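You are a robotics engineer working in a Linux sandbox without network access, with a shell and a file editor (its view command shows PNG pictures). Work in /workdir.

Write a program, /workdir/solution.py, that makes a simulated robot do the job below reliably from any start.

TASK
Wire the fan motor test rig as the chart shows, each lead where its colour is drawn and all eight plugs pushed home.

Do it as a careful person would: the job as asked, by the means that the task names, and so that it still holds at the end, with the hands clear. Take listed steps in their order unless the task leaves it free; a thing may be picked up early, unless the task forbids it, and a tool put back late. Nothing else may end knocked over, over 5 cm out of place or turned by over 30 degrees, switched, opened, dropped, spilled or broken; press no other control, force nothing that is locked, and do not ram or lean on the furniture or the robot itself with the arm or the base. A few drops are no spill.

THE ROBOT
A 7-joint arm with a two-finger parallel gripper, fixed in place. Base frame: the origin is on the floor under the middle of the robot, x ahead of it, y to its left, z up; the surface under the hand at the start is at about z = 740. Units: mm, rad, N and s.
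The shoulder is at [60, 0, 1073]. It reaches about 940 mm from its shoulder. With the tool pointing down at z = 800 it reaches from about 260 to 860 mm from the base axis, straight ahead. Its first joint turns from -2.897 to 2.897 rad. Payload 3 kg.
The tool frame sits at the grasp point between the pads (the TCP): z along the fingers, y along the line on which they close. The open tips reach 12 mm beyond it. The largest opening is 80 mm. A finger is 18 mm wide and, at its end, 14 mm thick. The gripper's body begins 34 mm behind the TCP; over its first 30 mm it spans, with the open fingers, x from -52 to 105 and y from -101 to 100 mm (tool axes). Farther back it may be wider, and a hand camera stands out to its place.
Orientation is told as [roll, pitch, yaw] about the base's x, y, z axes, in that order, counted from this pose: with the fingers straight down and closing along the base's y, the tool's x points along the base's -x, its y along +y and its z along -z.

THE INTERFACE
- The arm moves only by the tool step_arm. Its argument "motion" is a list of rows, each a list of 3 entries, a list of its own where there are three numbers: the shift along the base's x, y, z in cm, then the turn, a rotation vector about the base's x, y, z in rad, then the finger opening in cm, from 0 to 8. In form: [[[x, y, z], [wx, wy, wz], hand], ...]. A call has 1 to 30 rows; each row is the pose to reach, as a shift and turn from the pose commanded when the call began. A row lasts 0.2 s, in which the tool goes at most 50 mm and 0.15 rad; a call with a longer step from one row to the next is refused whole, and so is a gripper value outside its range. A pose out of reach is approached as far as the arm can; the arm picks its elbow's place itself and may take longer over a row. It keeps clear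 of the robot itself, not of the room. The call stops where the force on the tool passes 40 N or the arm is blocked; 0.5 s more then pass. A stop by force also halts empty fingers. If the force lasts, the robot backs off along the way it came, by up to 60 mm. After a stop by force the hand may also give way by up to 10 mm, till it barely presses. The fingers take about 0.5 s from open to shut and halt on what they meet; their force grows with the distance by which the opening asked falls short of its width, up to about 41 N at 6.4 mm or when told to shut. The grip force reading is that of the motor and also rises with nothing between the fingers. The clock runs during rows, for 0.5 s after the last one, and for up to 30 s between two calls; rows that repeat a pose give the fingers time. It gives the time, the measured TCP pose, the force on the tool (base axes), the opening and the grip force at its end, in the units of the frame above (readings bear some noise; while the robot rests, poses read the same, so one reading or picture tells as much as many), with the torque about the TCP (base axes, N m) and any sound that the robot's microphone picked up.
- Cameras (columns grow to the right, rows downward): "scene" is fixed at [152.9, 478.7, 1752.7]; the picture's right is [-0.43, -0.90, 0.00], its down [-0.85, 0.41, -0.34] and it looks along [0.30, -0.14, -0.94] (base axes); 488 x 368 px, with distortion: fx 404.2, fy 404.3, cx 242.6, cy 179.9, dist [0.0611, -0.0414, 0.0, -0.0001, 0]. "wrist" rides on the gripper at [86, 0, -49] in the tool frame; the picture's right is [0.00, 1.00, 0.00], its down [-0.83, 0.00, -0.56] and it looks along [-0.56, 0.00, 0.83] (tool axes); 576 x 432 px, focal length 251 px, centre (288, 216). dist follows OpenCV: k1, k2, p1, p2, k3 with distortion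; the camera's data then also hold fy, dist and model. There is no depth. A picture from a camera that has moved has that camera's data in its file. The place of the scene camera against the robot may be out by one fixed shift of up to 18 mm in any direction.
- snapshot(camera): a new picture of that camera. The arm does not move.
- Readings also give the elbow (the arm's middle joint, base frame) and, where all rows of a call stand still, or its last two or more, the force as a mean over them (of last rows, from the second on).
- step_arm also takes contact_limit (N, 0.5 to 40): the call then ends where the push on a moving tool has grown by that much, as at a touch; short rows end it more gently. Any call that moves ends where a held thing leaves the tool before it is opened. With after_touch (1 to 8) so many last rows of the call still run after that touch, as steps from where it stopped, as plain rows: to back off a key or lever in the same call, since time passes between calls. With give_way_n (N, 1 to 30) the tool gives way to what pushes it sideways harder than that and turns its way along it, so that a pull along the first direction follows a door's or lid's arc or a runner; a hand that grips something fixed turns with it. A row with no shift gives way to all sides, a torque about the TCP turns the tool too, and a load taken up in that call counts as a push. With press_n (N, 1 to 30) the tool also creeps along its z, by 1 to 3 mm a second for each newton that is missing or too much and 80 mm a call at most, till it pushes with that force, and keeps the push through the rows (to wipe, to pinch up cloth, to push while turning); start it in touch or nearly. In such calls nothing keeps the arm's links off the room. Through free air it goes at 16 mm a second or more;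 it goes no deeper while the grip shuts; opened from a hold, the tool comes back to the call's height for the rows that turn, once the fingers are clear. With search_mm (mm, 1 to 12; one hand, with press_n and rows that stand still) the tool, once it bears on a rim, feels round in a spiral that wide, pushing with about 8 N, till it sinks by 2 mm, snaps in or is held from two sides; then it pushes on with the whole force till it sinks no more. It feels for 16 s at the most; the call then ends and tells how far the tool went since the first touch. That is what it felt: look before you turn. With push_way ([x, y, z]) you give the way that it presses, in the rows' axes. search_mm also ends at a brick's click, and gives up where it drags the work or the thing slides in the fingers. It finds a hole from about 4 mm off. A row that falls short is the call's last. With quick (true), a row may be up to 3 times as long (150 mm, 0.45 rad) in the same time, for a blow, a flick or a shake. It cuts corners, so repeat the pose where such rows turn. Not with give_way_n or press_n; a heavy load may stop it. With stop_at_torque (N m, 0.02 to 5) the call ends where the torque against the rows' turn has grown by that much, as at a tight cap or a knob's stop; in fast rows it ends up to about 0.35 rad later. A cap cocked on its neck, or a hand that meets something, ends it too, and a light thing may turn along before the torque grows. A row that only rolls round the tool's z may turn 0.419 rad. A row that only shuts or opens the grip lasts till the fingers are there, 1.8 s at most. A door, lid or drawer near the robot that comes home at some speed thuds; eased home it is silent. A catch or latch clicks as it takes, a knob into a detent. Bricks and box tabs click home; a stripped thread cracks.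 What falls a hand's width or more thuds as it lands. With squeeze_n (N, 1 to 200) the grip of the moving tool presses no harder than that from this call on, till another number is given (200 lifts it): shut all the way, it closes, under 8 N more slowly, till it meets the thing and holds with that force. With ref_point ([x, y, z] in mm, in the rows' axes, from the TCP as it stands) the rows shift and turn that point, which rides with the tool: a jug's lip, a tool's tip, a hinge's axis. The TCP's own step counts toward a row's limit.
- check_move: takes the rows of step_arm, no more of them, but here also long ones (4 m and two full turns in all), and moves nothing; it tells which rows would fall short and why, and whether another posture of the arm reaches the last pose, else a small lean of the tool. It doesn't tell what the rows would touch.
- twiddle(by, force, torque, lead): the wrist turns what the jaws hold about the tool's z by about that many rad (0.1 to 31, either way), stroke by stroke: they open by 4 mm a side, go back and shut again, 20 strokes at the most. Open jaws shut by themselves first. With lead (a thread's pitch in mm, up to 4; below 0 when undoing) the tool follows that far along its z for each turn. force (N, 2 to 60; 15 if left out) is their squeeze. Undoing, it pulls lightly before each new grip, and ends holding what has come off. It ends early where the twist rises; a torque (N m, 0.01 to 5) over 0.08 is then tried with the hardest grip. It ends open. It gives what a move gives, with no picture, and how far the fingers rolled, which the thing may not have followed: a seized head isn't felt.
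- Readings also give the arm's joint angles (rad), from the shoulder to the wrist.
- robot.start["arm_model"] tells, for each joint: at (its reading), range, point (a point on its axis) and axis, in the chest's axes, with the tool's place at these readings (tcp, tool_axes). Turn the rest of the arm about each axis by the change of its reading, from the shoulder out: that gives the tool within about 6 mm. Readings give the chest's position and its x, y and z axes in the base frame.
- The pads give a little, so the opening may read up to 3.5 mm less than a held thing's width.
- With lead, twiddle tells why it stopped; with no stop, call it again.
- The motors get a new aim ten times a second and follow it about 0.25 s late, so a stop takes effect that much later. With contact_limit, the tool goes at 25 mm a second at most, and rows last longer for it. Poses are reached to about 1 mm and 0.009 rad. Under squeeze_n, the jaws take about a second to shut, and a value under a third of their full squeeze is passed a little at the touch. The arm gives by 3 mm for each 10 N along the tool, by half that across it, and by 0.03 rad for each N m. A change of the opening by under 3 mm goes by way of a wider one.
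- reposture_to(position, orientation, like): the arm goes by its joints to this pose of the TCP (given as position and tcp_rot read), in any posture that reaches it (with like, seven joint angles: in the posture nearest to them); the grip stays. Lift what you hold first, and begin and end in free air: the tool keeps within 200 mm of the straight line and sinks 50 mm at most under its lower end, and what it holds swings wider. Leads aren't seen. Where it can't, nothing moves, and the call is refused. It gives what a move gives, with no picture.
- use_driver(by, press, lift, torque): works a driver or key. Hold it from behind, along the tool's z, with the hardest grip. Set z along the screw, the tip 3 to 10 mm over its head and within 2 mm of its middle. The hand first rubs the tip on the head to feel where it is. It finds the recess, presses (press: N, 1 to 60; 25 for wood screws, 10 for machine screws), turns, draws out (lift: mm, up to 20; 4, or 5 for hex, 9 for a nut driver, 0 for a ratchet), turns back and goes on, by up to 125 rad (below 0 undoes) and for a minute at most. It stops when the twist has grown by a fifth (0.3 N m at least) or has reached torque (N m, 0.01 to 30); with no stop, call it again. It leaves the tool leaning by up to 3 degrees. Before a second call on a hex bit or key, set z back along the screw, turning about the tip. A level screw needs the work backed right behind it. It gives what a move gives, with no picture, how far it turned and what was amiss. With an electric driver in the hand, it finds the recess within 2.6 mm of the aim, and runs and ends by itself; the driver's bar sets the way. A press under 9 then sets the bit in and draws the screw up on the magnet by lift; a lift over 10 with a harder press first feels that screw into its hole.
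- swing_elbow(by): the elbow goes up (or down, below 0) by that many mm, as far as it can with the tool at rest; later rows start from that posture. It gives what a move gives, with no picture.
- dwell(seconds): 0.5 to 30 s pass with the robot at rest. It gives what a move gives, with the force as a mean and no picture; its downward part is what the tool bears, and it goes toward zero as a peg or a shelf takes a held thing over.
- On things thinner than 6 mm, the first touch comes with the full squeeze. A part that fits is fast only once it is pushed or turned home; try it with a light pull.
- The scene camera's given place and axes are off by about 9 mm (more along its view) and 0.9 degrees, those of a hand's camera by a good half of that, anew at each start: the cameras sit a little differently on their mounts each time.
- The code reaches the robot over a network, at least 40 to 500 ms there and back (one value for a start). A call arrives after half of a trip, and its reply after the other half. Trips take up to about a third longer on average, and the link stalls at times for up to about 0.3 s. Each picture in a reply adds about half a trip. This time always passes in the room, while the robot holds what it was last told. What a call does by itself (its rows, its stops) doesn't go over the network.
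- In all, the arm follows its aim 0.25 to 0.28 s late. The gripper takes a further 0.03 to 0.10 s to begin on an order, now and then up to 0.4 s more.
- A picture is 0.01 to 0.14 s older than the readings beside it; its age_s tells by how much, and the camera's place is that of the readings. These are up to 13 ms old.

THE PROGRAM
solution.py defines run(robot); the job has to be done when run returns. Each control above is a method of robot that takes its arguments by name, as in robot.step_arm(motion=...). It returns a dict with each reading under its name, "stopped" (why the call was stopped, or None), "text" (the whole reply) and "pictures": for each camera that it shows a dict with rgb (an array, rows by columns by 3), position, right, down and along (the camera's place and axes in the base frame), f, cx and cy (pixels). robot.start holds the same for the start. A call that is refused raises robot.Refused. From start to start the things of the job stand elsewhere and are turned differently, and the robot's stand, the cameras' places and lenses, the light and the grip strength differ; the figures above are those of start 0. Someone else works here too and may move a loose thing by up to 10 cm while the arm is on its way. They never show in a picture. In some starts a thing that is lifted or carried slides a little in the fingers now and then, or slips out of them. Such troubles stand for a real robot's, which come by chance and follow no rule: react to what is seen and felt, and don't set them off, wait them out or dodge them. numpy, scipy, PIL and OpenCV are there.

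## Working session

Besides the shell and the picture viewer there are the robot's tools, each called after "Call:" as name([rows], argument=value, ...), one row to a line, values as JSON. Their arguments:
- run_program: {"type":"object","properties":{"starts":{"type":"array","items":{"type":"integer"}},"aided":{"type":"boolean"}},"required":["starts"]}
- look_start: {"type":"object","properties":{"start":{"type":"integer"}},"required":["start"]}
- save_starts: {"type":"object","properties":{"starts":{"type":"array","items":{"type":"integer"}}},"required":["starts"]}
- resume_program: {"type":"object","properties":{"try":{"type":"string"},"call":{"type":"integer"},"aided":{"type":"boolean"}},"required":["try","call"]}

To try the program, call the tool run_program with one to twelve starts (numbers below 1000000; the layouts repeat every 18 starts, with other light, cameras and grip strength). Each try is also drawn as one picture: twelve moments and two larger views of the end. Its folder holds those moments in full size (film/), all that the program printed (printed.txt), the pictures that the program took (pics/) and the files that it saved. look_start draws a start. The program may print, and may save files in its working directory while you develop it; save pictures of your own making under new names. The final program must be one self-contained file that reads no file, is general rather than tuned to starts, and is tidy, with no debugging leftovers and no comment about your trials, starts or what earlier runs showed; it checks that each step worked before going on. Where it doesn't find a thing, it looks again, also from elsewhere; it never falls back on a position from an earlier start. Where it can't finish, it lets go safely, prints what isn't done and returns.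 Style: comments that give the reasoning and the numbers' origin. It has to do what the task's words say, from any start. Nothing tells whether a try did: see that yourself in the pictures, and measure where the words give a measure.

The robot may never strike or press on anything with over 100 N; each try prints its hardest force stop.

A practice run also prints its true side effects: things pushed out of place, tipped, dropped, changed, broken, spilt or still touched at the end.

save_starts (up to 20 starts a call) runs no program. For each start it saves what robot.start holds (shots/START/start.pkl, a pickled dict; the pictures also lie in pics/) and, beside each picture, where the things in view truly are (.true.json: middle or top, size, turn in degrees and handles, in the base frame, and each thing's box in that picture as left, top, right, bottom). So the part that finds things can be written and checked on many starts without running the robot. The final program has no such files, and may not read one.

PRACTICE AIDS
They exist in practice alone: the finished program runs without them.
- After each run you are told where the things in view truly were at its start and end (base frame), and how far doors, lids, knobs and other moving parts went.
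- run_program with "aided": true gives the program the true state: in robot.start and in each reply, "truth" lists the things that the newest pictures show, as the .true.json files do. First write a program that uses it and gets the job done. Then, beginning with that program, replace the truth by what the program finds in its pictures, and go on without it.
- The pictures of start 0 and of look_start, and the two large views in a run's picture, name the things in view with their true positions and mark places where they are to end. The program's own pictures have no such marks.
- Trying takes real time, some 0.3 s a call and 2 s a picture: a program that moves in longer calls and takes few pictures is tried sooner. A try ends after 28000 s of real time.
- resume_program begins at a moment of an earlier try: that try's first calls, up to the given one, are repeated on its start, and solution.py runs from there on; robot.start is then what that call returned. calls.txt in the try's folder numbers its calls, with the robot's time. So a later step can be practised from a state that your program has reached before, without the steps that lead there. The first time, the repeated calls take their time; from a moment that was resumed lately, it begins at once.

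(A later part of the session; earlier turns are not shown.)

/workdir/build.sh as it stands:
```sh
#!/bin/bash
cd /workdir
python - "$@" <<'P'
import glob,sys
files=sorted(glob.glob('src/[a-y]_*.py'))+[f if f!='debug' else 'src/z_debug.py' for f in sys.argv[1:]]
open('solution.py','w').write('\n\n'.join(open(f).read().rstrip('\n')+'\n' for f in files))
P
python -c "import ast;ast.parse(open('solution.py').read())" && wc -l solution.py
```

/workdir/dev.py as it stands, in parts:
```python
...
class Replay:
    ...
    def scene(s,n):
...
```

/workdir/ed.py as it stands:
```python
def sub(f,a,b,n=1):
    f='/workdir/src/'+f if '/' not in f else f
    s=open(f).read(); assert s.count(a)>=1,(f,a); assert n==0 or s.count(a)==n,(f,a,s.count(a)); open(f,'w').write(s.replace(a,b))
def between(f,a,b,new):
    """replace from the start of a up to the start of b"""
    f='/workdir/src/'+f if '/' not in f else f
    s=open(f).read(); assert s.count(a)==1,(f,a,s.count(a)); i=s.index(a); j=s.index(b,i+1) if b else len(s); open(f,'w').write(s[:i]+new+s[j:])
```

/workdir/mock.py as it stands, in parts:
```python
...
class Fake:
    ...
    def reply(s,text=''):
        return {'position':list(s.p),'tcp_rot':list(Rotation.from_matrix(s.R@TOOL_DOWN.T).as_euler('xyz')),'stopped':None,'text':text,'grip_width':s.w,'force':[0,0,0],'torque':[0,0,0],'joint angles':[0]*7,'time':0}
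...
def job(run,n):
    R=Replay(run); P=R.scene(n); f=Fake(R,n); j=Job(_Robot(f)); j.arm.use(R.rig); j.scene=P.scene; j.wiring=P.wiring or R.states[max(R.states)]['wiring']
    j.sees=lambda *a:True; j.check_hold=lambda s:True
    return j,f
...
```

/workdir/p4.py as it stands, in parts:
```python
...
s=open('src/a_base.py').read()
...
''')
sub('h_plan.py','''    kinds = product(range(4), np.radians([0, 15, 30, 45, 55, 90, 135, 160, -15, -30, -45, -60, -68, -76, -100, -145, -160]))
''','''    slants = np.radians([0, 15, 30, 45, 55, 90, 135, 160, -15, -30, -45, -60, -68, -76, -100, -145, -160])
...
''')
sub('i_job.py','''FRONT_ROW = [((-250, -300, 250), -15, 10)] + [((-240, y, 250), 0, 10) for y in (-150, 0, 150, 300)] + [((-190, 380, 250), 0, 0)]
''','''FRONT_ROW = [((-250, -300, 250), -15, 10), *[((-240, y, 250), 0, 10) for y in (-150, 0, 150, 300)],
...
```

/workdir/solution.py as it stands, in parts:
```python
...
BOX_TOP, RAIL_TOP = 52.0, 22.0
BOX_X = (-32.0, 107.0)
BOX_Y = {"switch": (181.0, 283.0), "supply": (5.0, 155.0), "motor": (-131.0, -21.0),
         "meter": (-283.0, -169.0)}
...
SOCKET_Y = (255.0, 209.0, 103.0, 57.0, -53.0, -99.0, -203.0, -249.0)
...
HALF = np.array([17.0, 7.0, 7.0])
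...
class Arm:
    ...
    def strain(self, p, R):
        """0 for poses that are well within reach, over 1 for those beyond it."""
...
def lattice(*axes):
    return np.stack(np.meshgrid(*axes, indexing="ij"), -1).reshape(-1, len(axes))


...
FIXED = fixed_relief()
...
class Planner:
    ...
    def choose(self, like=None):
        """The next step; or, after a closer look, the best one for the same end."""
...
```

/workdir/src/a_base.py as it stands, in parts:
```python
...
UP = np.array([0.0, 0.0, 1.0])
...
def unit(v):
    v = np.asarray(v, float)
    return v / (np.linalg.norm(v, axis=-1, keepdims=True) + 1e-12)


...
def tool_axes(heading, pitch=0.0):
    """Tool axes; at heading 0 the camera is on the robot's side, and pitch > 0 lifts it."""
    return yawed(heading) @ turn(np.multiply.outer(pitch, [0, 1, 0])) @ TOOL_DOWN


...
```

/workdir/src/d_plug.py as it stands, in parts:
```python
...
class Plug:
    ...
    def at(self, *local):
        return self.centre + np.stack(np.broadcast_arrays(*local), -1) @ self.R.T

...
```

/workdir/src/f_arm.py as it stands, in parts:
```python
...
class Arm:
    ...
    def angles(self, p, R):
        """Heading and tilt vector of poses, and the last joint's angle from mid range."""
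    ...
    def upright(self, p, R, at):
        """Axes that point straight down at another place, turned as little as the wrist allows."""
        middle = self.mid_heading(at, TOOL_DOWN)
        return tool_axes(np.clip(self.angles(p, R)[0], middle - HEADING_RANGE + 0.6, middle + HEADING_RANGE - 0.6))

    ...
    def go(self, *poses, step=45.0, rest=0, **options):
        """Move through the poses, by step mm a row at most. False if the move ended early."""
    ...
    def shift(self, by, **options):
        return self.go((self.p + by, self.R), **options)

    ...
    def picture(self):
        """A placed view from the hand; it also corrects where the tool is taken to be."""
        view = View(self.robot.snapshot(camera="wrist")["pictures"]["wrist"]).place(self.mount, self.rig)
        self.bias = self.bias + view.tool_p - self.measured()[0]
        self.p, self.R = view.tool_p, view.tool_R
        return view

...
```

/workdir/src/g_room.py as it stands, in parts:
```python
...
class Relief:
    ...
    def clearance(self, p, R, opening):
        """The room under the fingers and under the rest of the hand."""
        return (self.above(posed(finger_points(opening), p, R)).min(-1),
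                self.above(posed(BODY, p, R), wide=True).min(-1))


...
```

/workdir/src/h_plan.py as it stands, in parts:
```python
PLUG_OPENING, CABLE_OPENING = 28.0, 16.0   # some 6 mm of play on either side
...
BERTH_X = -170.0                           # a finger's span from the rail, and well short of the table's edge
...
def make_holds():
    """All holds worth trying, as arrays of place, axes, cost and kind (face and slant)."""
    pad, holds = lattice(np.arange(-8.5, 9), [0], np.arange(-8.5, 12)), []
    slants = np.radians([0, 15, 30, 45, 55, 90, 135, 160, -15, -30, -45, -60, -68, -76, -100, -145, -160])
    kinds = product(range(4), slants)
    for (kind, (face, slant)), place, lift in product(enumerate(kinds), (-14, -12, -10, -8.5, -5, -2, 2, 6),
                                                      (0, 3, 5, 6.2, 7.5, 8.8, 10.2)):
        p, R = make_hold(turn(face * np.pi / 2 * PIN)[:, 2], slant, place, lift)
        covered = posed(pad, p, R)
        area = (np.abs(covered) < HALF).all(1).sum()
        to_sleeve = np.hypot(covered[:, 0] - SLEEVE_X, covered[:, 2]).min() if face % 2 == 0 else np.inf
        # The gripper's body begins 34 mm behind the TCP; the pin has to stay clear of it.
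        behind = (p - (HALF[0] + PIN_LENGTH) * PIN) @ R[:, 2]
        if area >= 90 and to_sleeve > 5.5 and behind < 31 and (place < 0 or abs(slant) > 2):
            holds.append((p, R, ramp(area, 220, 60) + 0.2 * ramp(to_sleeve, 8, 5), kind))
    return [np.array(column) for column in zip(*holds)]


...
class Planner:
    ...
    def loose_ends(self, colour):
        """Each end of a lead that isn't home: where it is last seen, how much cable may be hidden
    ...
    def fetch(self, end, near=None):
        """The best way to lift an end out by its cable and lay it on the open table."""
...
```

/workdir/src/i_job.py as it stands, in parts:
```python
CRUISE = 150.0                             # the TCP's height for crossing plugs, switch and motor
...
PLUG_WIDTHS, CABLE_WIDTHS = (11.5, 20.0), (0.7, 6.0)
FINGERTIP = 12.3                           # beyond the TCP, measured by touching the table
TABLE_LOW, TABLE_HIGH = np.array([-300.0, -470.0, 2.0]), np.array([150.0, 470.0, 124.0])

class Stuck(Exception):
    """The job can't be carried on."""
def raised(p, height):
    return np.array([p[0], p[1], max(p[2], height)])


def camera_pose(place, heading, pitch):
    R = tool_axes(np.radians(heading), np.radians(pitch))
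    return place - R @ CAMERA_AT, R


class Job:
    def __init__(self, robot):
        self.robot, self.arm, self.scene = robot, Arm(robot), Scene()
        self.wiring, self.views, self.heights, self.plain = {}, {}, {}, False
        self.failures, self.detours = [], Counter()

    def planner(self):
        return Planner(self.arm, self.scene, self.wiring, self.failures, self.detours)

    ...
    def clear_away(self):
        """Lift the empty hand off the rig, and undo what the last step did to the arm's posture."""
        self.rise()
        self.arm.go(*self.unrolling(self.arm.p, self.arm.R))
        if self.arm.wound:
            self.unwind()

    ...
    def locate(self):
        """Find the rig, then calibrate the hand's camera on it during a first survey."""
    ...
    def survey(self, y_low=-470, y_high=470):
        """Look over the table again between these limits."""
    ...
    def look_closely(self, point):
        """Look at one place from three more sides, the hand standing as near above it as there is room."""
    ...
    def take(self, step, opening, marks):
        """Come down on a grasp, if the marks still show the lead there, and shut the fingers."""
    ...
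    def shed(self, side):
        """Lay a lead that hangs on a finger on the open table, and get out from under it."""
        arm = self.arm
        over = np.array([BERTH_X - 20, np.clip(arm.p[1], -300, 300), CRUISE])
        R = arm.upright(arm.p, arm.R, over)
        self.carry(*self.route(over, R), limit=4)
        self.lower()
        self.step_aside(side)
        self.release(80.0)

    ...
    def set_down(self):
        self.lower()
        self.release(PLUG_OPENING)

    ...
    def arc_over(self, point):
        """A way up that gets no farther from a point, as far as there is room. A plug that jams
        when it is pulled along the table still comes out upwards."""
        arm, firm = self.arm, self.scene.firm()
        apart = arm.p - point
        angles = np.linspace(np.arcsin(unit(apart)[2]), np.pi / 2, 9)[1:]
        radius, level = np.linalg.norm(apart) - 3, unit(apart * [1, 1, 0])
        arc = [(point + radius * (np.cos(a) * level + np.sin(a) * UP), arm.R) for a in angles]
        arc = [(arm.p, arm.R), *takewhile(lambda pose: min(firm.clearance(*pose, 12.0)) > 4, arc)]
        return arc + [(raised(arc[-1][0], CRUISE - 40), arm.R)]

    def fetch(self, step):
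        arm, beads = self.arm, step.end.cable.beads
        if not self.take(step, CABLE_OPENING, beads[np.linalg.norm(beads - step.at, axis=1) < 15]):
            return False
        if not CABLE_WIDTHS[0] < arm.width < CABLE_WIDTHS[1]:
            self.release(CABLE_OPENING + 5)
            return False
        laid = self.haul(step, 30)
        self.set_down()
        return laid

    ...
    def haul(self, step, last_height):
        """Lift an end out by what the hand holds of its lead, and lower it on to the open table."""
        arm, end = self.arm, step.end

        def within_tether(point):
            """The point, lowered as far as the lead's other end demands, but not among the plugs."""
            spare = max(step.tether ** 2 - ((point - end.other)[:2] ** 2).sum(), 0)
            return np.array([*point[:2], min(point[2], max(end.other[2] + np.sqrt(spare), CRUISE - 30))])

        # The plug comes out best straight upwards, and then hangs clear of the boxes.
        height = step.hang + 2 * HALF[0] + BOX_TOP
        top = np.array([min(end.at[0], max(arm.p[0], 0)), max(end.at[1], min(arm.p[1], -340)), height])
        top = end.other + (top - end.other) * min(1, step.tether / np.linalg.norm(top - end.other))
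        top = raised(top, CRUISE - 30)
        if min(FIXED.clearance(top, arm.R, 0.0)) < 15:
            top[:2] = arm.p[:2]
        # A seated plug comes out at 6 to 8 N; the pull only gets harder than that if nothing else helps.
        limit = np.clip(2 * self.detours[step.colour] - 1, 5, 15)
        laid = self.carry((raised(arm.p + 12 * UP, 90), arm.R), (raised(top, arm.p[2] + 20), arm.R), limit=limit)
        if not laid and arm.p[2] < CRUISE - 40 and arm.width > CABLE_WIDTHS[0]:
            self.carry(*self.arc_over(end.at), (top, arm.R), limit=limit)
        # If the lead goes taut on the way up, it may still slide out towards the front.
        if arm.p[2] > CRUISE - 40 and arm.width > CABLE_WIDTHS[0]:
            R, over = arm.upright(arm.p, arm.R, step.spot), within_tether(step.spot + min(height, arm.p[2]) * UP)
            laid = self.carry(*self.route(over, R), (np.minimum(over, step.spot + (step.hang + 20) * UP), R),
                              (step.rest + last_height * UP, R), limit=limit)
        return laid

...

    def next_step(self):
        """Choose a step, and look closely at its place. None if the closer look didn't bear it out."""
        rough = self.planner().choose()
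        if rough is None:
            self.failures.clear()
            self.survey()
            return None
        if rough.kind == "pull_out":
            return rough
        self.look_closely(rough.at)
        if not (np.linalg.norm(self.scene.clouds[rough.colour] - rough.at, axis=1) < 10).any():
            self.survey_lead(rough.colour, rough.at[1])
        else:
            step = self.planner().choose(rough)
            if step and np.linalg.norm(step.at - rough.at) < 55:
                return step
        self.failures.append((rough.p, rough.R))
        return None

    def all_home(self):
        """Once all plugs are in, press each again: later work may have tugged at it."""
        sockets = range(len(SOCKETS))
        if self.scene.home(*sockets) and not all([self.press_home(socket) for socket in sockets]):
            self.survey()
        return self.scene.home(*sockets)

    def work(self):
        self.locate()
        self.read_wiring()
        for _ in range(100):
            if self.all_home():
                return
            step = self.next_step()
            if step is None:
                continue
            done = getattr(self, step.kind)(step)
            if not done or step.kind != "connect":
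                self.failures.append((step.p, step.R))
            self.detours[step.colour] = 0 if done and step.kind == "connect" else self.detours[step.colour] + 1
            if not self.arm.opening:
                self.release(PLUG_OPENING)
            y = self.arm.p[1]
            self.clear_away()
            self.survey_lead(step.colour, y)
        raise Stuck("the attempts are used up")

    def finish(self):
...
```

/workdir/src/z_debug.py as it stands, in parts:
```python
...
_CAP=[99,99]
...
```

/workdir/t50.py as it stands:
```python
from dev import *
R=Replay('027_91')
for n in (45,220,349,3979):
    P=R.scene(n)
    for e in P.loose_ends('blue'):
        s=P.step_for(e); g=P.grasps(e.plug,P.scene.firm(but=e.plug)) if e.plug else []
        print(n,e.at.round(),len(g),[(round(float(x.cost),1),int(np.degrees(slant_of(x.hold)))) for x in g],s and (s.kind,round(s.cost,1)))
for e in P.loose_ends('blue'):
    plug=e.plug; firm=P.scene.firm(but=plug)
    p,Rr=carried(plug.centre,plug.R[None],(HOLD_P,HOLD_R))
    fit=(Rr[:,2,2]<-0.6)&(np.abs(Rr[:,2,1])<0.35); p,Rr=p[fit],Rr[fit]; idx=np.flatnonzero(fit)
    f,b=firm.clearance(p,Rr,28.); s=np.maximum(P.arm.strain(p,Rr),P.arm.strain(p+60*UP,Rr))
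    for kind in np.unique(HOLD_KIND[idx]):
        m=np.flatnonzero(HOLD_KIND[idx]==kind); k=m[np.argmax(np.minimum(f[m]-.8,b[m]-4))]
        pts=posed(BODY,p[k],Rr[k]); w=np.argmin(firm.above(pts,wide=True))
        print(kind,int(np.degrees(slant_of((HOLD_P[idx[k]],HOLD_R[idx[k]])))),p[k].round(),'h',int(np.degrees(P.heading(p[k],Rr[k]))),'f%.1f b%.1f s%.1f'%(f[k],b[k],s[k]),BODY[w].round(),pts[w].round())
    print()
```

View /workdir/v/a.png

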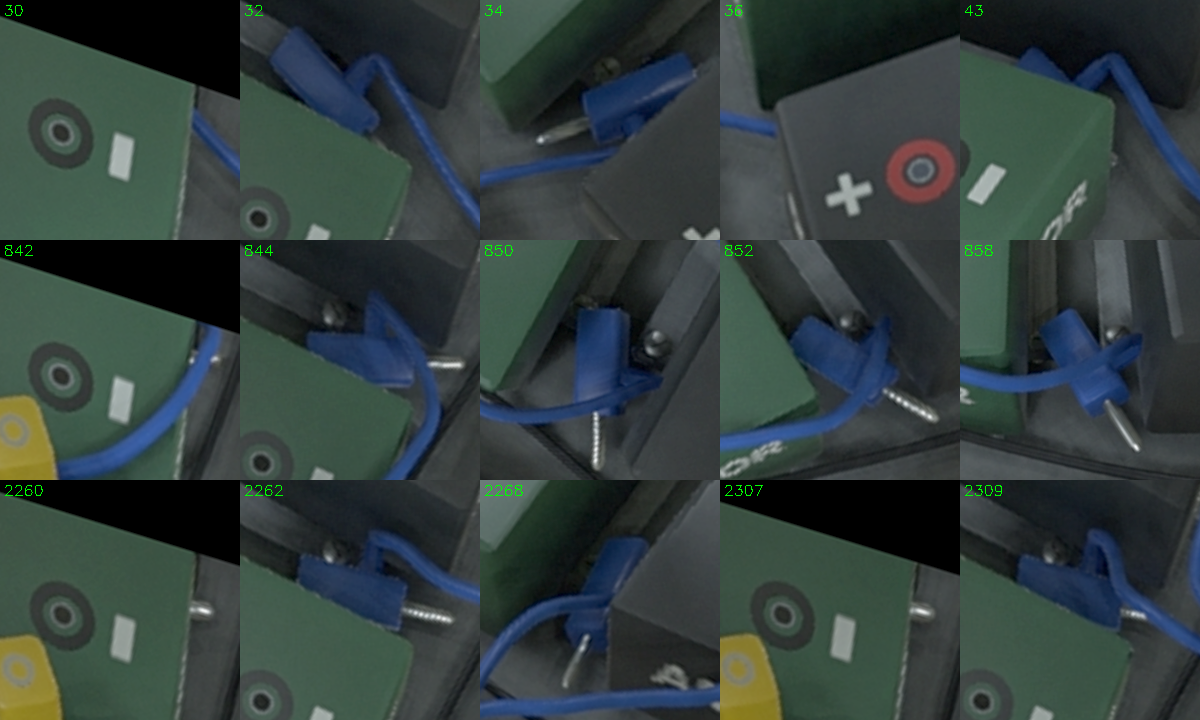

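```bash
cd /workdir; grep -h -B1 -A1 " P28 " runs/02[367]_*/log.txt | grep -v "^--" | cut -c1-60 | sed 's/^\[[0-9]* [0-9]*s\] *//' | paste - - - | cut -c1-140 | head -50; ls runs | grep -E "^02[012]"; grep -h -A14 "STEP" runs/02[012]_start5/log.txt 2>/dev/null | cut -c1-150 | head -30; cat mkres.py | head -30
```

```text
P15 z83.6 F0  [  0   1 -11]	P28 z83.1 F27  	stop: CONTACT  F [-1.8, -2.2, -1.3] w 13.5
P15 z90.1 F-2  [ -2  -3 -14]	P28 z85.8 F29 snap 	short [  2.2 -97.7  98.7] wanted [  0.  -99.  
P15 z89.5 F0  [ -1  -2 -11]	P28 z82.5 F29 snap 	unwind [-36. 320. 135.] [ 1.4  0.8  0.2  1.6 -
P15 z78.1 F0  [-10  -8 -13]	P28 z77.3 F27  	insert False
P15 z97.9 F0  [  1   2 -12]	P28 z89.7 F25 snap 	unwind [-120.   -72.3  175. ] [-0.7  0.3  1.3
P15 z83.2 F0  [ -2  -6 -16]	P28 z81.3 F27  	stop: CONTACT  F [0.8, -0.1, 1.0] w 13.2
P15 z81.9 F9  [ 0  2 -3]	P28 z80.2 F27  	stop: CONTACT  F [1.4, 0.7, 2.1] w 13.6
P15 z80.2 F0  [ 0  1 -3]	P28 z78.1 F29 snap 	short [  3.6 255.9  99.8] wanted [  0.  255. 
P15 z83.4 F3  [ 2  2 -2]	P28 z80.5 F26 snap 	short [  2.2 256.4  99.6] wanted [  0.  255. 
P15 z87.2 F0  [  5   5 -14]	P28 z84.8 F27 snap 	short [ 1.1 57.5 99.8] wanted [ 0.  57.  89.
P15 z85.8 F8  [ 0  1 -2]	P28 z84.6 F5  	stop: CONTACT  F [-0.4, 0.3, 0.5] w 13.5
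P15 z86.1 F1  [ -6  -1 -12]	P28 z85.9 F5  	stop: CONTACT  F [0.7, 0.7, 1.0] w 13.5
P15 z89.0 F2  [ -1   2 -12]	P28 z87.7 F27  	stop: CONTACT  F [-0.6, -0.4, 1.9] w 13.5
P15 z87.9 F0  [  0   0 -11]	P28 z82.1 F26 snap 	short [  2.3 211.3  98. ] wanted [  0.  209.  
P15 z87.3 F6  [-5 -2 -4]	P28 z83.5 F28 snap 	HOME 3 True -1.0 F11 light -0.5 true [60.0]
P15 z84.2 F0  [ -1  -1 -14]	P28 z81.1 F29 snap 	short [   2.2 -100.9   98.6] wanted [  0.  -99
P15 z91.6 F0  [  0  -1 -10]	P28 z88.6 F28  	stop: CONTACT  F [2.3, 1.6, 0.1] w 13.0
P15 z80.1 F1  [ 0 -2 -3]	P28 z78.2 F28 snap 	unwind [-120.    49.1  175. ] [-0.1  0.1  0.8 
P15 z76.6 F0  [ 0 -1 -4]	P28 z73.7 F27 snap 	HOME 3 True -0.3 F19 light -0.1 true [60.0]
P15 z87.1 F0  [-3 -1 -3]	P28 z82.4 F27 snap 	stop:  pop F [0.2, 0.5, 0.3] w 23.3
P15 z87.7 F0  [ -1  -1 -11]	P28 z82.6 F28 snap 	unwind [ -0.4 101.8 135. ] [-0.2  0.7  1.   2
P15 z88.8 F0  [ 1 -2 -7]	P28 z84.0 F27 snap 	HOME 1 True -0.6 F11 light -0.5 true [60.0]
P15 z89.0 F2  [-1 -2 -8]	P28 z86.2 F27  	stop: CONTACT  F [1.5, 1.7, -0.4] w 12.9
P15 z86.6 F1  [ -4  -1 -12]	P28 z80.6 F28 snap 	unwind [-120.    74.3  175. ] [ 0.2  0.6  0.9 
P15 z90.4 F-1  [ -1   0 -12]	P28 z84.8 F27 snap 	unwind [-44.5 305.9 153.3] [ 2.   1.2 -1.   1.
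P15 z71.3 F0  [ -1  -3 -14]	P28 z66.7 F28 snap 	unwind [-120.   -71.4  175. ] [ 1.7  1.  -1.3
P15 z76.4 F0  [ 1  1 -3]	P28 z72.1 F28 snap 	HOME 6 True -0.2 F15 light -0.2 true [60.0]
P15 z89.2 F-1  [ -2  -1 -11]	P28 z79.3 F22 snap 	HOME 5 True -1.2 F16 light -0.3 true [60.0]
P15 z93.7 F1  [ -2  -4 -12]	P28 z86.3 F20 snap 	unwind [ -7.7  53.6 135. ] [ 1.1  0.5 -0.4  2
P15 z87.8 F0  [  4   2 -11]	P28 z81.3 F27 snap 	HOME 2 True -0.6 F17 light 0.2 true [60.0]
P15 z84.9 F0  [ -1  -1 -12]	P28 z80.5 F28 snap 	HOME 3 True -1.0 F18 light 0.1 true [60.0]
P15 z86.5 F0  [-1  0 -7]	P28 z84.0 F29  	stop: CONTACT  F [0.0, -0.2, 2.0] w 13.1
P15 z82.0 F0  [  1   1 -13]	P28 z77.5 F26 snap 	TWIST False left 29
P15 z89.5 F0  [ -1  -1 -10]	P28 z83.2 F25 snap 	take True w 18.9 off [ 0.1 -0.4 -0.1]
P15 z66.6 F-1  [  3 -10 -35]	P28 z66.5 F29  	P15 z66.2 F2  [-5  0  0]
P28 z66.4 F25  	P15 z66.6 F2  [-3 -4 -9]	P28 z66.6 F30  
insert False	P15 z85.4 F0  [ -4  -2 -12]	P28 z82.1 F26  
stop: CONTACT  F [1.6, 1.1, -0.5] w 12.9	P15 z83.6 F-1  [ -1  -2 -13]	P28 z80.4 F27 snap 
unwind [-120. -170.  175.] [ 1.4  0.7 -1.   1.	P15 z82.0 F2  [  0  -1 -12]	P28 z78.9 F26  
stop: CONTACT  F [2.3, 2.7, -0.3] w 13.5	P15 z88.5 F0  [-1 -1 -3]	P28 z87.1 F27  
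stop: CONTACT  F [-0.2, 0.7, 2.2] w 13.5	P15 z86.6 F0  [-2 -2 -3]	P28 z85.3 F27  
stop: CONTACT  F [-0.9, 0.8, 1.1] w 13.5	P15 z82.2 F1  [ -1  -1 -14]	P28 z80.4 F28 snap 
TWIST False left -6	P15 z86.2 F0  [-2  0 -3]	P28 z84.7 F28 snap 
TWIST False left 0	P15 z87.7 F1  [ 1  0 -6]	P28 z80.7 F27 snap 
TWIST False left 24	P15 z80.0 F1  [ 1  0 -3]	P28 z78.1 F26  
stop: CONTACT  F [-0.2, 0.6, 1.2] w 13.5	P15 z74.9 F0  [ -1  -1 -13]	P28 z72.8 F28  
stop: CONTACT  F [3.4, -0.2, -0.3] w 13.5	P15 z88.0 F0  [-2 -1 -3]	P28 z85.4 F27 snap 
TWIST False left 6	P15 z86.1 F0  [ 0  2 -3]	P28 z84.6 F26  
stop: CONTACT  F [-0.7, 0.5, -0.5] w 13.4	P15 z74.0 F0  [ 0  0 -3]	P28 z72.7 F28  
stop: CONTACT  F [-0.5, 0.0, 0.0] w 13.4	P15 z92.7 F9  [-2 -5 -4]	P28 z85.7 F27  
020_start9
021_start5
022_start9
# mkres.py RUN_S:n[:name] ... -> res.py (hook for resume_program); names h_* start with the hand as it is
from dev import *
import re,zlib,base64
out={}
for a in sys.argv[1:]:
    run,n,*name=a.split(':'); n=int(n); R=Replay(run); st=R.states[max(m for m in R.states if m<=n+1)]
    t=float(open(R.d+'/calls.txt').read().split('\n')[n-1].split()[1])
    plain=plain_faces([R.raw(m).place(R.mount,R.rig) for m in R.files if R.width[m]>70 and m<40][1:17])
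    out[t]=dict(rig=R.rig.pose.tolist(),mount=np.array(R.mount).tolist(),wiring=R.states[max(R.states)]['wiring'],name=name[0] if name else '',detours=st.get('detours',{}),
        seated={k:(p[0],p[1].tolist(),p[2].tolist()) for k,p in st['seated'].items()},plain=base64.b64encode(zlib.compress(np.packbits(plain).tobytes())).decode())
    print(a,t,sorted(st['seated']),plain.sum())
open('res.py','w').write('_RES='+re.sub(r'np\.int64\((\d+)\)',r'\1',repr(out))+'''
def _loc(s):
    import zlib,base64
    d=_RES[min(_RES,key=lambda t:abs(t-s.robot.start['time']))]
    s.arm.mount=np.array(d['mount']); s.arm.use(Rig(*d['rig'])); s.wiring=d['wiring']; s.detours.update(d['detours'])
    s.plain=np.unpackbits(np.frombuffer(zlib.decompress(base64.b64decode(d['plain'])),'u1')).reshape(432,576)>0
    s.scene.seated={k:Plug(c,p,np.array(R)) for k,(c,p,R) in d['seated'].items()}
    if d['name'][:2]!='h_': s.clear_away()
    if d['name'] and not globals()[d['name']](s): s.views[None]=None; raise Stuck('experiment over')
    s.survey()
Job.locate=_loc; Job.read_wiring=lambda s:None
''')
```

```bash
cd /workdir && cat > p5.py <<'E'
from ed import *
sub('h_plan.py','''    slants = np.radians([0, 15, 30, 45, 55, 90, 135, 160, -15, -30, -45, -60, -68, -76, -100, -145, -160])
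''','''    slants = np.radians([0, 15, 30, 45, 55, 65, 77, 90, 110, 135, 160,
                         -15, -30, -45, -60, -68, -76, -88, -100, -120, -145, -160])
''')
sub('i_job.py','''        """Lay a lead that hangs on a finger on the open table, and get out from under it."""
        arm = self.arm
        over = np.array([BERTH_X - 20, np.clip(arm.p[1], -300, 300), CRUISE])
        R = arm.upright(arm.p, arm.R, over)
''','''        """Lay a lead that hangs on the hand on the open table, and get out from under it."""
        arm = self.arm
        over = np.array([BERTH_X, np.clip(arm.p[1], -220, 220), CRUISE])
        # It may hang on the camera too, which is therefore turned away from the table's edge.
        heading = arm.angles(over, arm.upright(arm.p, arm.R, over))[0]
        R = tool_axes(max(heading, 1.4) if heading > -0.5 else min(heading, -1.2))
''')
E
python p5.py; python t50.py | head -8
cat > exp5.py <<'E'
import os,re
_DIRS=dict(up=[0,0,1],left=[0,1,1],front=[-1,0,.35],frontleft=[-1,.9,.5],back=[1,0,1.2],right=[0,-1,1.2])
def _work(s):
    n=int(re.findall(r'\d+',os.getcwd())[-1]) if re.findall(r'start\d+',os.getcwd()) else int(abs(s.robot.start['force'][0]*10+s.robot.start['force'][1]*70+s.robot.start['pictures']['scene']['f']*100))
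    s.locate(); s.wiring=dict(red=[1,2],yellow=[0,4],blue=[5,6],black=[3,7]); arm=s.arm
    pick=lambda P:min(P.loose_ends('blue'),key=lambda e:np.linalg.norm(e.at-[-8,-155,10]))
    if np.linalg.norm(pick(s.planner()).at-[-8,-155,10])>50:
        _CAP[:]=[4,3]; s.wiring={'blue':[5,6]}; s.locate=s.read_wiring=lambda:None; return _w(s)
    s.look_closely(np.array([-8,-155,10.]))
    P=s.planner(); rough=P.fetch(pick(P)); s.look_closely(rough.at); P=s.planner(); end=pick(P); step=P.fetch(end,rough.at)
    print(os.getcwd()[-25:],n,'grip',step.at.round(),'hang',int(step.hang),'end',end.at.round())
    assert s.take(step,CABLE_OPENING,end.cable.beads[np.linalg.norm(end.cable.beads-step.at,axis=1)<15])
    order=[['up','left','front'],['left','up','front'],['frontleft','up','left'],['front','back','left'],['back','left','up']][n%5]
    firm=s.scene.firm(); arm.shift(8*UP,contact_limit=5)
    for name in order:
        d=unit(_DIRS[name]); r=max(min(step.hang-15,np.linalg.norm(arm.p-end.at)),60)
        def ok(p): return p+UP*max(0,5-min(firm.clearance(p,arm.R,12.)))
        a=unit(arm.p-end.at); arm.go(*[(ok(end.at+r*unit(a*(1-t)+d*t)),arm.R) for t in np.linspace(0,1,7)[1:]],step=5,contact_limit=12)
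        arm.go((ok(end.at+(step.hang+60)*d),arm.R),step=2,contact_limit=3); out=[]; free=False
        for k in range(40):
            arm.go((ok(arm.p+1.5*unit(arm.p-end.at)),arm.R),rest=2); F=np.linalg.norm(arm.force); D=np.linalg.norm(arm.p-end.at); out.append('%d:%.0f'%(D,F))
            if F>30 or arm.reply['stopped']: break
            if D>step.hang+45 and F<2: free=True; break
        print(name,(arm.p-end.at).round(),' '.join(out),'FREE' if free else '',arm.reply['stopped'] or '','w',arm.width); arm.picture()
        if free: break
        arm.shift(-12*unit(arm.p-end.at))
    s.set_down(); s.clear_away(); s.look_closely(np.array([-8,-155,10.]))
_w=Job.work; Job.work=_work
E
./build.sh debug exp5.py
```

```text
45 [ -35. -388.    7.] 2 [(1.2, -88), (1.1, 65)] ('lay_out', np.float64(3.6))
45 [ -22. -320.    7.] 0 [] None
220 [ -35. -388.    7.] 2 [(1.2, -88), (1.2, 65)] ('lay_out', np.float64(3.7))
220 [ -22. -320.    7.] 0 [] None
349 [ -22. -320.    7.] 0 [] None
349 [ -35. -388.    7.] 2 [(1.3, -88), (1.3, 65)] ('lay_out', np.float64(3.8))
3979 [ -35. -387.    7.] 2 [(1.4, -88), (1.4, 65)] ('lay_out', np.float64(3.9))
3979 [ -22. -320.    7.] 0 [] None
2359 solution.py
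```

Call:
run_program(starts=[113,131,149,167,185,109], aided=true)

```text
start 113: the program ran to its end; ended at 205 s after 103 calls; force stops 0; side effects: none; picture: runs/028_start113/film.png
truly, at the start (base frame, mm): red test lead middle [249.0, 591.0, 747.0]; red plug middle [226.0, 674.0, 747.0], turned 102.0 degrees; red plug middle [233.0, 714.0, 747.0], turned -67.0 degrees; yellow test lead middle [443.0, 574.0, 784.0]; yellow plug middle [347.0, 681.0, 747.0], turned -76.0 degrees; yellow plug middle [565.0, 442.0, 766.0], turned 117.0 degrees; blue test lead middle [613.0, 278.0, 759.0]; blue plug middle [680.0, 356.0, 750.0], turned -65.0 degrees; blue plug middle [699.0, 271.0, 752.0], turned -155.0 degrees; black test lead middle [819.0, 91.0, 776.0]; black plug middle [843.0, 155.0, 747.0], turned 170.0 degrees; black plug middle [788.0, 161.0, 747.0], turned -26.0 degrees
truly, at the end (base frame, mm): red test lead middle [249.0, 591.0, 747.0]; red plug middle [226.0, 674.0, 747.0], turned 102.0 degrees; red plug middle [233.0, 714.0, 747.0], turned -67.0 degrees; yellow test lead middle [443.0, 574.0, 784.0]; yellow plug middle [347.0, 681.0, 747.0], turned -76.0 degrees; yellow plug middle [565.0, 442.0, 766.0], turned 117.0 degrees; blue test lead middle [615.0, 236.0, 765.0]; blue plug middle [651.0, 336.0, 752.0], turned -47.0 degrees; blue plug middle [689.0, 268.0, 751.0], turned -135.0 degrees; black test lead middle [819.0, 91.0, 776.0]; black plug middle [843.0, 155.0, 747.0], turned 170.0 degrees; black plug middle [788.0, 161.0, 747.0], turned -26.0 degrees
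workdir/runs/028_start113 113 grip [-140. -102.   20.] hang 155 end [  -3. -157.   12.]
front [-191.   -2.   66.] 157:6 158:8 160:8 161:18 163:19 164:25 166:0 167:1 169:0 170:0 172:1 173:1 175:1 176:1 178:0 179:1 181:1 182:1 184:1 185:1 187:1 188:1 190:1 191:1 193:0 194:1 196:1 197:1 199:1 200:1 202:0 FREE  w 2.2
All eight plugs are home: red from switch IN to supply +; yellow from switch OUT to motor +; blue from motor - to ammeter +; black from supply - to ammeter -
home 0  | calls 103 sim 205 real 324

start 131: the program ran to its end; ended at 162 s after 77 calls; force stops 1, the hardest at 61 N; side effects: none; picture: runs/028_start131/film.png
truly, at the start (base frame, mm): red test lead middle [249.0, 591.0, 747.0]; red plug middle [226.0, 674.0, 747.0], turned 102.0 degrees; red plug middle [233.0, 714.0, 747.0], turned -67.0 degrees; yellow test lead middle [444.0, 574.0, 784.0]; yellow plug middle [347.0, 681.0, 747.0], turned -76.0 degrees; yellow plug middle [565.0, 442.0, 766.0], turned 117.0 degrees; blue test lead middle [613.0, 277.0, 759.0]; blue plug middle [699.0, 271.0, 752.0], turned -155.0 degrees; black test lead middle [819.0, 91.0, 776.0]; black plug middle [843.0, 155.0, 747.0], turned 170.0 degrees; black plug middle [788.0, 161.0, 747.0], turned -26.0 degrees
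truly, at the end (base frame, mm): red test lead middle [249.0, 591.0, 747.0]; red plug middle [226.0, 674.0, 747.0], turned 102.0 degrees; red plug middle [233.0, 714.0, 747.0], turned -67.0 degrees; yellow test lead middle [444.0, 574.0, 784.0]; yellow plug middle [347.0, 681.0, 747.0], turned -77.0 degrees; yellow plug middle [565.0, 442.0, 766.0], turned 117.0 degrees; blue test lead middle [640.0, 389.0, 807.0]; blue plug middle [567.0, 391.0, 766.0], turned -146.0 degrees; blue plug middle [646.0, 340.0, 750.0], turned 137.0 degrees; black test lead middle [819.0, 91.0, 776.0]; black plug middle [843.0, 155.0, 747.0], turned 170.0 degrees; black plug middle [788.0, 161.0, 747.0], turned -26.0 degrees
workdir/runs/028_start131 131 grip [-144. -102.   20.] hang 171 end [  -2. -157.    9.]
left [  0. 165. 165.] 233:1 FREE  w 2.2
All eight plugs are home: red from switch IN to supply +; yellow from switch OUT to motor +; blue from motor - to ammeter +; black from supply - to ammeter -
home 0  | calls 77 sim 161 real 258

start 149: the program ran to its end; ended at 225 s after 121 calls; force stops 0; side effects: none; picture: runs/028_start149/film.png
truly, at the start (base frame, mm): red test lead middle [249.0, 591.0, 747.0]; red plug middle [226.0, 674.0, 747.0], turned 102.0 degrees; red plug middle [233.0, 714.0, 747.0], turned -67.0 degrees; yellow test lead middle [443.0, 574.0, 784.0]; yellow plug middle [347.0, 681.0, 747.0], turned -76.0 degrees; yellow plug middle [565.0, 442.0, 766.0], turned 117.0 degrees; blue test lead middle [613.0, 278.0, 759.0]; blue plug middle [699.0, 271.0, 752.0], turned -155.0 degrees; black test lead middle [819.0, 91.0, 776.0]; black plug middle [843.0, 155.0, 747.0], turned 170.0 degrees; black plug middle [788.0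, 161.0, 747.0], turned -26.0 degrees
truly, at the end (base frame, mm): red test lead middle [249.0, 591.0, 747.0]; red plug middle [226.0, 674.0, 747.0], turned 102.0 degrees; red plug middle [233.0, 714.0, 747.0], turned -67.0 degrees; yellow test lead middle [443.0, 574.0, 784.0]; yellow plug middle [347.0, 681.0, 747.0], turned -76.0 degrees; yellow plug middle [565.0, 442.0, 766.0], turned 117.0 degrees; blue test lead middle [588.0, 416.0, 783.0]; blue plug middle [651.0, 370.0, 804.0], turned -91.0 degrees; blue plug middle [645.0, 342.0, 751.0], turned 148.0 degrees; black test lead middle [819.0, 91.0, 776.0]; black plug middle [843.0, 155.0, 747.0], turned 170.0 degrees; black plug middle [788.0, 161.0, 747.0], turned -26.0 degrees
workdir/runs/028_start149 149 grip [-144. -102.   19.] hang 174 end [  -2. -157.    9.]
back [ 83.  27. 185.] 145:5 146:8 148:9 149:11 151:13 152:15 154:15 146:17 147:17 159:1 161:1 162:1 164:1 165:1 167:0 168:1 170:1 171:1 173:1 174:1 176:1 177:1 179:1 180:1 182:1 183:0 185:1 186:1 188:1 189:1 191:1 192:0 194:1 195:1 197:1 198:1 200:1 201:1 203:1 204:1   w 2.6
left [  0. 167. 167.] 236:1 FREE  w 2.6
All eight plugs are home: red from switch IN to supply +; yellow from switch OUT to motor +; blue from motor - to ammeter +; black from supply - to ammeter -
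home 0  | calls 121 sim 225 real 392

start 167: the program ran to its end; ended at 214 s after 124 calls; force stops 0; side effects: rig blue lead is still touched; picture: runs/028_start167/film.png
truly, at the start (base frame, mm): red test lead middle [249.0, 591.0, 747.0]; red plug middle [226.0, 674.0, 747.0], turned 102.0 degrees; red plug middle [233.0, 714.0, 747.0], turned -67.0 degrees; yellow test lead middle [443.0, 574.0, 784.0]; yellow plug middle [347.0, 681.0, 747.0], turned -76.0 degrees; yellow plug middle [565.0, 442.0, 766.0], turned 117.0 degrees; blue test lead middle [613.0, 277.0, 760.0]; blue plug middle [699.0, 271.0, 752.0], turned -155.0 degrees; black test lead middle [819.0, 91.0, 776.0]; black plug middle [843.0, 155.0, 747.0], turned 170.0 degrees; black plug middle [788.0, 161.0, 747.0], turned -26.0 degrees
truly, at the end (base frame, mm): red test lead middle [249.0, 591.0, 747.0]; red plug middle [226.0, 674.0, 747.0], turned 102.0 degrees; red plug middle [233.0, 714.0, 747.0], turned -67.0 degrees; yellow test lead middle [421.0, 561.0, 756.0]; yellow plug middle [347.0, 682.0, 747.0], turned 82.0 degrees; yellow plug middle [551.0, 435.0, 753.0], turned 129.0 degrees; blue test lead middle [392.0, 345.0, 914.0]; blue plug middle [418.0, 346.0, 892.0], turned 22.0 degrees; blue plug middle [394.0, 369.0, 766.0], turned -127.0 degrees; black test lead middle [819.0, 91.0, 776.0]; black plug middle [843.0, 155.0, 747.0], turned 170.0 degrees; black plug middle [788.0, 161.0, 747.0], turned -26.0 degrees
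workdir/runs/028_start167 167 grip [-145. -102.   20.] hang 174 end [  -2. -157.   10.]
frontleft [-149.  131.   75.] 153:5 155:9 156:14 158:13 159:14 161:1 162:2 164:0 165:0 167:1 168:0 170:1 171:1 173:2 174:0 176:1 177:1 179:1 180:1 182:1 183:0 185:1 186:2 188:0 189:1 191:0 192:0 194:0 195:1 197:1 198:1 200:1 201:2 203:1 204:1 206:1 207:1 209:1 210:0 212:2   w 2.0
up [  0.   0. 236.] 236:1 FREE  w 2.0
All eight plugs are home: red from switch IN to supply +; yellow from switch OUT to motor +; blue from motor - to ammeter +; black from supply - to ammeter -
home 0  | calls 124 sim 214 real 380

start 185: the program ran to its end; ended at 209 s after 95 calls; force stops 1, the hardest at 40 N; side effects: none; picture: runs/028_start185/film.png
truly, at the start (base frame, mm): red test lead middle [249.0, 591.0, 747.0]; red plug middle [226.0, 674.0, 747.0], turned 102.0 degrees; red plug middle [233.0, 714.0, 747.0], turned -67.0 degrees; yellow test lead middle [443.0, 574.0, 784.0]; yellow plug middle [347.0, 681.0, 747.0], turned -76.0 degrees; yellow plug middle [565.0, 442.0, 766.0], turned 117.0 degrees; blue test lead middle [613.0, 278.0, 759.0]; blue plug middle [680.0, 356.0, 750.0], turned -65.0 degrees; blue plug middle [699.0, 271.0, 752.0], turned -155.0 degrees; black test lead middle [819.0, 91.0, 776.0]; black plug middle [843.0, 155.0, 747.0], turned 170.0 degrees; black plug middle [788.0, 161.0, 747.0], turned -26.0 degrees
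truly, at the end (base frame, mm): red test lead middle [249.0, 591.0, 747.0]; red plug middle [226.0, 674.0, 747.0], turned 102.0 degrees; red plug middle [233.0, 714.0, 747.0], turned -67.0 degrees; yellow test lead middle [443.0, 574.0, 784.0]; yellow plug middle [347.0, 681.0, 747.0], turned -78.0 degrees; yellow plug middle [565.0, 442.0, 766.0], turned 117.0 degrees; blue test lead middle [588.0, 413.0, 785.0]; blue plug middle [651.0, 363.0, 805.0], turned -71.0 degrees; blue plug middle [641.0, 345.0, 753.0], turned 135.0 degrees; black test lead middle [819.0, 91.0, 776.0]; black plug middle [843.0, 155.0, 747.0], turned 170.0 degrees; black plug middle [788.0, 161.0, 747.0], turned -26.0 degrees
workdir/runs/028_start185 185 grip [-152. -104.   18.] hang 170 end [  -2. -156.   13.]
up [ -2.  -1. 168.] 158:5 159:7 161:11 162:14 164:17 165:19 167:21 168:23 160:25 162:28 163:28 165:28 166:30 168:33   w 2.4
left [  0. 164. 164.] 231:0 FREE  w 2.4
All eight plugs are home: red from switch IN to supply +; yellow from switch OUT to motor +; blue from motor - to ammeter +; black from supply - to ammeter -
home 0  | calls 95 sim 208 real 347

start 109: the program ran to its end; ended at 6868 s after 3437 calls; force stops 0; side effects: none; picture: runs/028_start109/film.png
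truly, at the start (base frame, mm): red test lead middle [139.0, 456.0, 739.0]; red plug middle [152.0, 494.0, 747.0], turned 136.0 degrees; red plug middle [192.0, 514.0, 748.0], turned 113.0 degrees; yellow test lead middle [308.0, 556.0, 767.0]; yellow plug middle [287.0, 681.0, 747.0], turned 98.0 degrees; yellow plug middle [409.0, 436.0, 770.0], turned -45.0 degrees; blue test lead middle [797.0, 271.0, 750.0]; blue plug middle [718.0, 224.0, 747.0], turned -68.0 degrees; black test lead middle [481.0, 328.0, 755.0]; black plug middle [471.0, 433.0, 749.0], turned 137.0 degrees; black plug middle [583.0, 321.0, 752.0], turned -137.0 degrees
truly, at the end (base frame, mm): red test lead middle [139.0, 456.0, 739.0]; red plug middle [152.0, 494.0, 747.0], turned 136.0 degrees; red plug middle [192.0, 514.0, 748.0], turned 113.0 degrees; yellow test lead middle [308.0, 556.0, 767.0]; yellow plug middle [287.0, 681.0, 747.0], turned 98.0 degrees; yellow plug middle [409.0, 436.0, 770.0], turned -45.0 degrees; blue test lead middle [605.0, 280.0, 776.0]; blue plug middle [644.0, 321.0, 800.0], turned -44.0 degrees; blue plug middle [576.0, 394.0, 800.0], turned 30.0 degrees; black test lead middle [476.0, 326.0, 754.0]; black plug middle [471.0, 433.0, 749.0], turned 136.0 degrees; black plug middle [580.0, 312.0, 752.0], turned -142.0 degrees
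Not done, because the attempts are used up. No plug is home in: switch OUT, switch IN, supply +, supply -, motor +, ammeter -
home 2 Lblu Cblu Fblu Cblu | calls 3437 sim 6868 real 6434
```

```bash
cd /workdir; for s in 131 185 167; do echo $s; grep "stop" runs/028_start$s/log.txt | cut -c1-140; done; grep -n "def haul" -A32 src/i_job.py | head -5; python lh.py 027 102 2>/dev/null | tail -0; for s in 102 107 93 98; do echo $s $(grep -c "rough" runs/027_start$s/log.txt) $(grep -c STEP runs/027_start$s/log.txt) $(grep -c "rough -" runs/027_start$s/log.txt); done; grep -c "rough -" runs/02[367]_*/log.txt | grep -v ":0"
```

```text
131
[57 108s]    stop: stopped in row 7: the force on the tool passed its limit at 61 N (the   F [0.1, -0.1, 0.7] w 2.2
185
[59 134s]    stop: CONTACT  F [-0.5, -1.2, -3.3] w 2.5
[76 157s]    stop: stopped in row 6: the force on the tool passed its limit at 40 N (the   F [-0.1, 0.1, -0.4] w 2.4
167
[58 106s]    stop: CONTACT  F [3.6, -0.5, -0.6] w 2.2
513:    def haul(self, step, last_height):
514-        """Lift an end out by what the hand holds of its lead, and lower it on to the open table."""
515-        arm, end = self.arm, step.end
516-
517-        def within_tether(point):
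102 37 35 0
107 39 36 0
93 29 28 0
98 31 28 0
runs/027_start104/log.txt:76
runs/027_start91/log.txt:86
```

```bash
cd /workdir && cat > p6.py <<'E'
from ed import *
sub('i_job.py','''        """A way up that gets no farther from a point, as far as there is room. A plug that jams
        when it is pulled along the table still comes out upwards."""
''','''        """A way up that gets no farther from a point, as far as there is room. A plug that catches
        when it is pulled along the table may still come out upwards."""
''')
sub('i_job.py','''    def fetch(self, step):
        arm, beads = self.arm, step.end.cable.beads
''','''    def tug(self, step):
        """Draw out a plug that is wedged between two boxes: to the front, and away from the box that
        its cable touches. A pull upwards only wedges it harder; this way it takes 15 to 25 N."""
        arm, end = self.arm, step.end.at
        walls = np.ravel(list(BOX_Y.values()))
        way = unit([-1, np.copysign(0.9, end[1] - walls[np.argmin(np.abs(walls - end[1]))]), 0.5])
        start, slack = unit(arm.p - end), np.linalg.norm(arm.p - end) - 10
        share = np.linspace(0, 1, 25)[:, None]
        path = end + np.vstack([slack * unit(start + share * (way - start)),
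                                (slack + share * max(step.hang + 45 - slack, 45)) * way])
        room = np.minimum(*self.scene.firm().clearance(path, arm.R, 12.0))
        path[:, 2] += ndimage.maximum_filter1d(np.maximum(5 - room, 0), 5)
        # A stop comes 0.27 s late; at 1 mm a row, that adds less than 10 N to a taut cable.
        return room.min() > -BOX_TOP - 50 and arm.go(*[(p, arm.R) for p in path], step=1, contact_limit=25)

    def fetch(self, step):
        arm, beads = self.arm, step.end.cable.beads
''')
sub('i_job.py','''        laid = self.carry((raised(arm.p + 12 * UP, 90), arm.R), (raised(top, arm.p[2] + 20), arm.R), limit=limit)
        if not laid and arm.p[2] < CRUISE - 40 and arm.width > CABLE_WIDTHS[0]:
            self.carry(*self.arc_over(end.at), (top, arm.R), limit=limit)
''','''        lifted = (raised(top, arm.p[2] + 20), arm.R)
        laid = self.carry((raised(arm.p + 12 * UP, 90), arm.R), lifted, limit=limit)
        if not laid and arm.width > CABLE_WIDTHS[0]:
            if step.kind == "fetch" and between_boxes(end.at):
                if not self.tug(step):
                    return False
                laid = self.carry((raised(arm.p + 12 * UP, 90), arm.R), lifted, limit=limit)
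            elif arm.p[2] < CRUISE - 40:
                self.carry(*self.arc_over(end.at), (top, arm.R), limit=limit)
''')
sub('i_job.py','''def camera_pose(place, heading, pitch):''','''def between_boxes(point):
    x, y, z = point
    return BOX_X[0] < x < BOX_X[1] and BOX_Y["meter"][1] < y < BOX_Y["switch"][0] and z < BOX_TOP / 2


def camera_pose(place, heading, pitch):''')
sub('i_job.py','''TABLE_LOW, TABLE_HIGH = np''','''# Where a plug is easily overlooked: in the gaps between the boxes, and beside the outer two.
NOOKS = lattice([0.0], [330, 168, -8, -150, -330], [HALF[2]])
ROUNDS = 7 * len(SOCKET_Y)                 # a plug takes about three steps; this leaves room for mishaps
TABLE_LOW, TABLE_HIGH = np''')
sub('i_job.py','''        self.failures, self.detours = [], Counter()
''','''        self.failures, self.detours, self.searches = [], Counter(), 0
''')
sub('i_job.py','''    def next_step(self):
        """Choose a step, and look closely at its place. None if the closer look didn't bear it out."""
        rough = self.planner().choose()
        if rough is None:
            self.failures.clear()
            self.survey()
            return None
''','''    def search(self):
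        """With no step in sight, survey the whole table again, and from the second time on look closer too."""
        self.searches += 1
        if self.searches > 4:
            raise Stuck("the remaining plugs were not found, or the fingers can't get at them")
        self.failures.clear()
        self.survey()
        if self.searches > 1:
            for place in [plug.centre for plug in self.scene.loose] + list(NOOKS):
                self.look_closely(place)

    def next_step(self):
        """Choose a step, and look closely at its place. None if the closer look didn't bear it out."""
        rough = self.planner().choose()
        if rough is None:
            self.search()
            return None
''')
sub('i_job.py','''        for _ in range(100):
            if self.all_home():
                return
            step = self.next_step()
            if step is None:
                continue
            done = getattr(self, step.kind)(step)
''','''        for _ in range(ROUNDS):
            if self.all_home():
                return
            step = self.next_step()
            if step is None:
                continue
            done, self.searches = getattr(self, step.kind)(step), 0
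''')
sub('i_job.py','''        raise Stuck("the attempts are used up")
''','''        if not self.all_home():
            raise Stuck("the attempts are used up")
''')
E
python p6.py && cat > mock2.py <<'E'
exec(open('/workdir/mock.py').read().split('for lift in')[0])
for n in (854,911,956,1176,1225,1361,1419,1572,1708,1798):
    j,f=job('027_95',n); P=j.planner(); e=min(P.loose_ends('blue'),key=lambda e:np.linalg.norm(e.at-[-8,-155,10])); s=P.fetch(e)
    j.arm.p,j.arm.R=raised(s.p,80),s.R; seen=[]; g=j.arm.go; j.arm.go=lambda *p,**k:(seen.extend(q for q,_ in p),True)[1]
    r=j.tug(s); S=np.array(seen); print(n,between_boxes(e.at),r,'hang',int(s.hang),*(S[[0,12,24,49]]-e.at).round() if r else '', 'strain %.1f'%max(j.arm.strain(q,s.R) for q in S) if r else '')
j,f=job('027_95',854); P=j.planner(); e=min(P.loose_ends('blue'),key=lambda e:np.linalg.norm(e.at-[-8,-155,10])); s=P.fetch(e)
f.step_arm0=f.step_arm
def sa(motion,**k):
    r=f.step_arm0(motion,**k); f.w=max(10*motion[-1][2],2.5); r['grip_width']=f.w; return r
f.step_arm=sa; c=j.carry; cnt=[0]
def carry(*a,**k):
    cnt[0]+=1; r=c(*a,**k); return r and cnt[0]>1
j.carry=carry; print('fetch',j.fetch(s),cnt)
for h in (-2,-.6,0,1,2.5):
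    j.arm.go((np.array([-100,-300 if h<0 else 300,200.]),tool_axes(h))); o=[]; j.carry=lambda *a,**k:o.append(a[-1]); j.shed(1); print('shed',h,o[0][0],round(float(j.arm.angles(*o[0])[0]),2),'strain %.1f'%j.arm.strain(*o[0]),'room',np.round(FIXED.clearance(*o[0],80.)))
j,f=job('027_91',3979); j.survey=lambda *a:None; L=[]; j.look_closely=lambda p:L.append(p)
try:
    for k in range(6): j.search()
except Stuck as e: print(k,e,len(L))
j,f=job('027_91',3979); j.plain=False; j.look_closely(NOOKS[0]); j.look_closely(NOOKS[-1]); print('ok')
E
python mock2.py 2>&1 | tail -25; ./build.sh; awk 'length>120{print FILENAME": "FNR": "length}' solution.py
```

```text
854 True True hang 100 [-15.  58.  60.] [-39.  59.  56.] [-59.  53.  30.] [-102.   91.   51.] strain 0.0
911 True True hang 105 [ 2. 27. 59.] [-25.  39.  61.] [-46.  41.  45.] [-105.   95.   53.] strain 0.0
956 True True hang 68 [ 29. -21.  59.] [-15.  17.  66.] [-48.  44.  45.] [-80.  72.  40.] strain 0.0
1176 True True hang 111 [-76.  -0.  61.] [-77.  32.  50.] [-68.  61.  58.] [-109.   98.   55.] strain 0.0
1225 True True hang 133 [-65. -26.  77.] [-71. -47.  59.] [-72. -65.  47.] [-124. -112.   62.] strain 0.0
1361 True True hang 105 [-35.   1.  64.] [-47.  26.  65.] [-51.  46.  61.] [-105.   94.   52.] strain 0.0
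1419 True True hang 90 [-55. -14.  60.] [-63.  21.  49.] [-58.  52.  44.] [-94.  85.  47.] strain 0.0
1572 True True hang 73 [-25.   3.  58.] [-38.  24.  48.] [-44.  40.  45.] [-83.  74.  41.] strain 0.0
1708 True True hang 105 [-25.  -3.  60.] [-39.  21.  49.] [-45.  41.  45.] [-105.   94.   52.] strain 0.0
1798 True True hang 76 [-28.  -1.  60.] [-41.  23.  50.] [-46.  41.  46.] [-85.  76.  42.] strain 0.0
fetch True [3]
shed -2 [-170. -220.  150.] -1.92 strain 0.2 room [138. 162.]
shed -0.6 [-170. -220.  150.] -1.2 strain 0.0 room [138. 162.]
shed 0 [-170.  220.  150.] 1.4 strain 0.0 room [138. 162.]
shed 1 [-170.  220.  150.] 1.4 strain 0.0 room [138. 162.]
shed 2.5 [-170.  220.  150.] 2.5 strain 0.0 room [138. 162.]
4 the remaining plugs were not found, or the fingers can't get at them 21
ok
2230 solution.py
```

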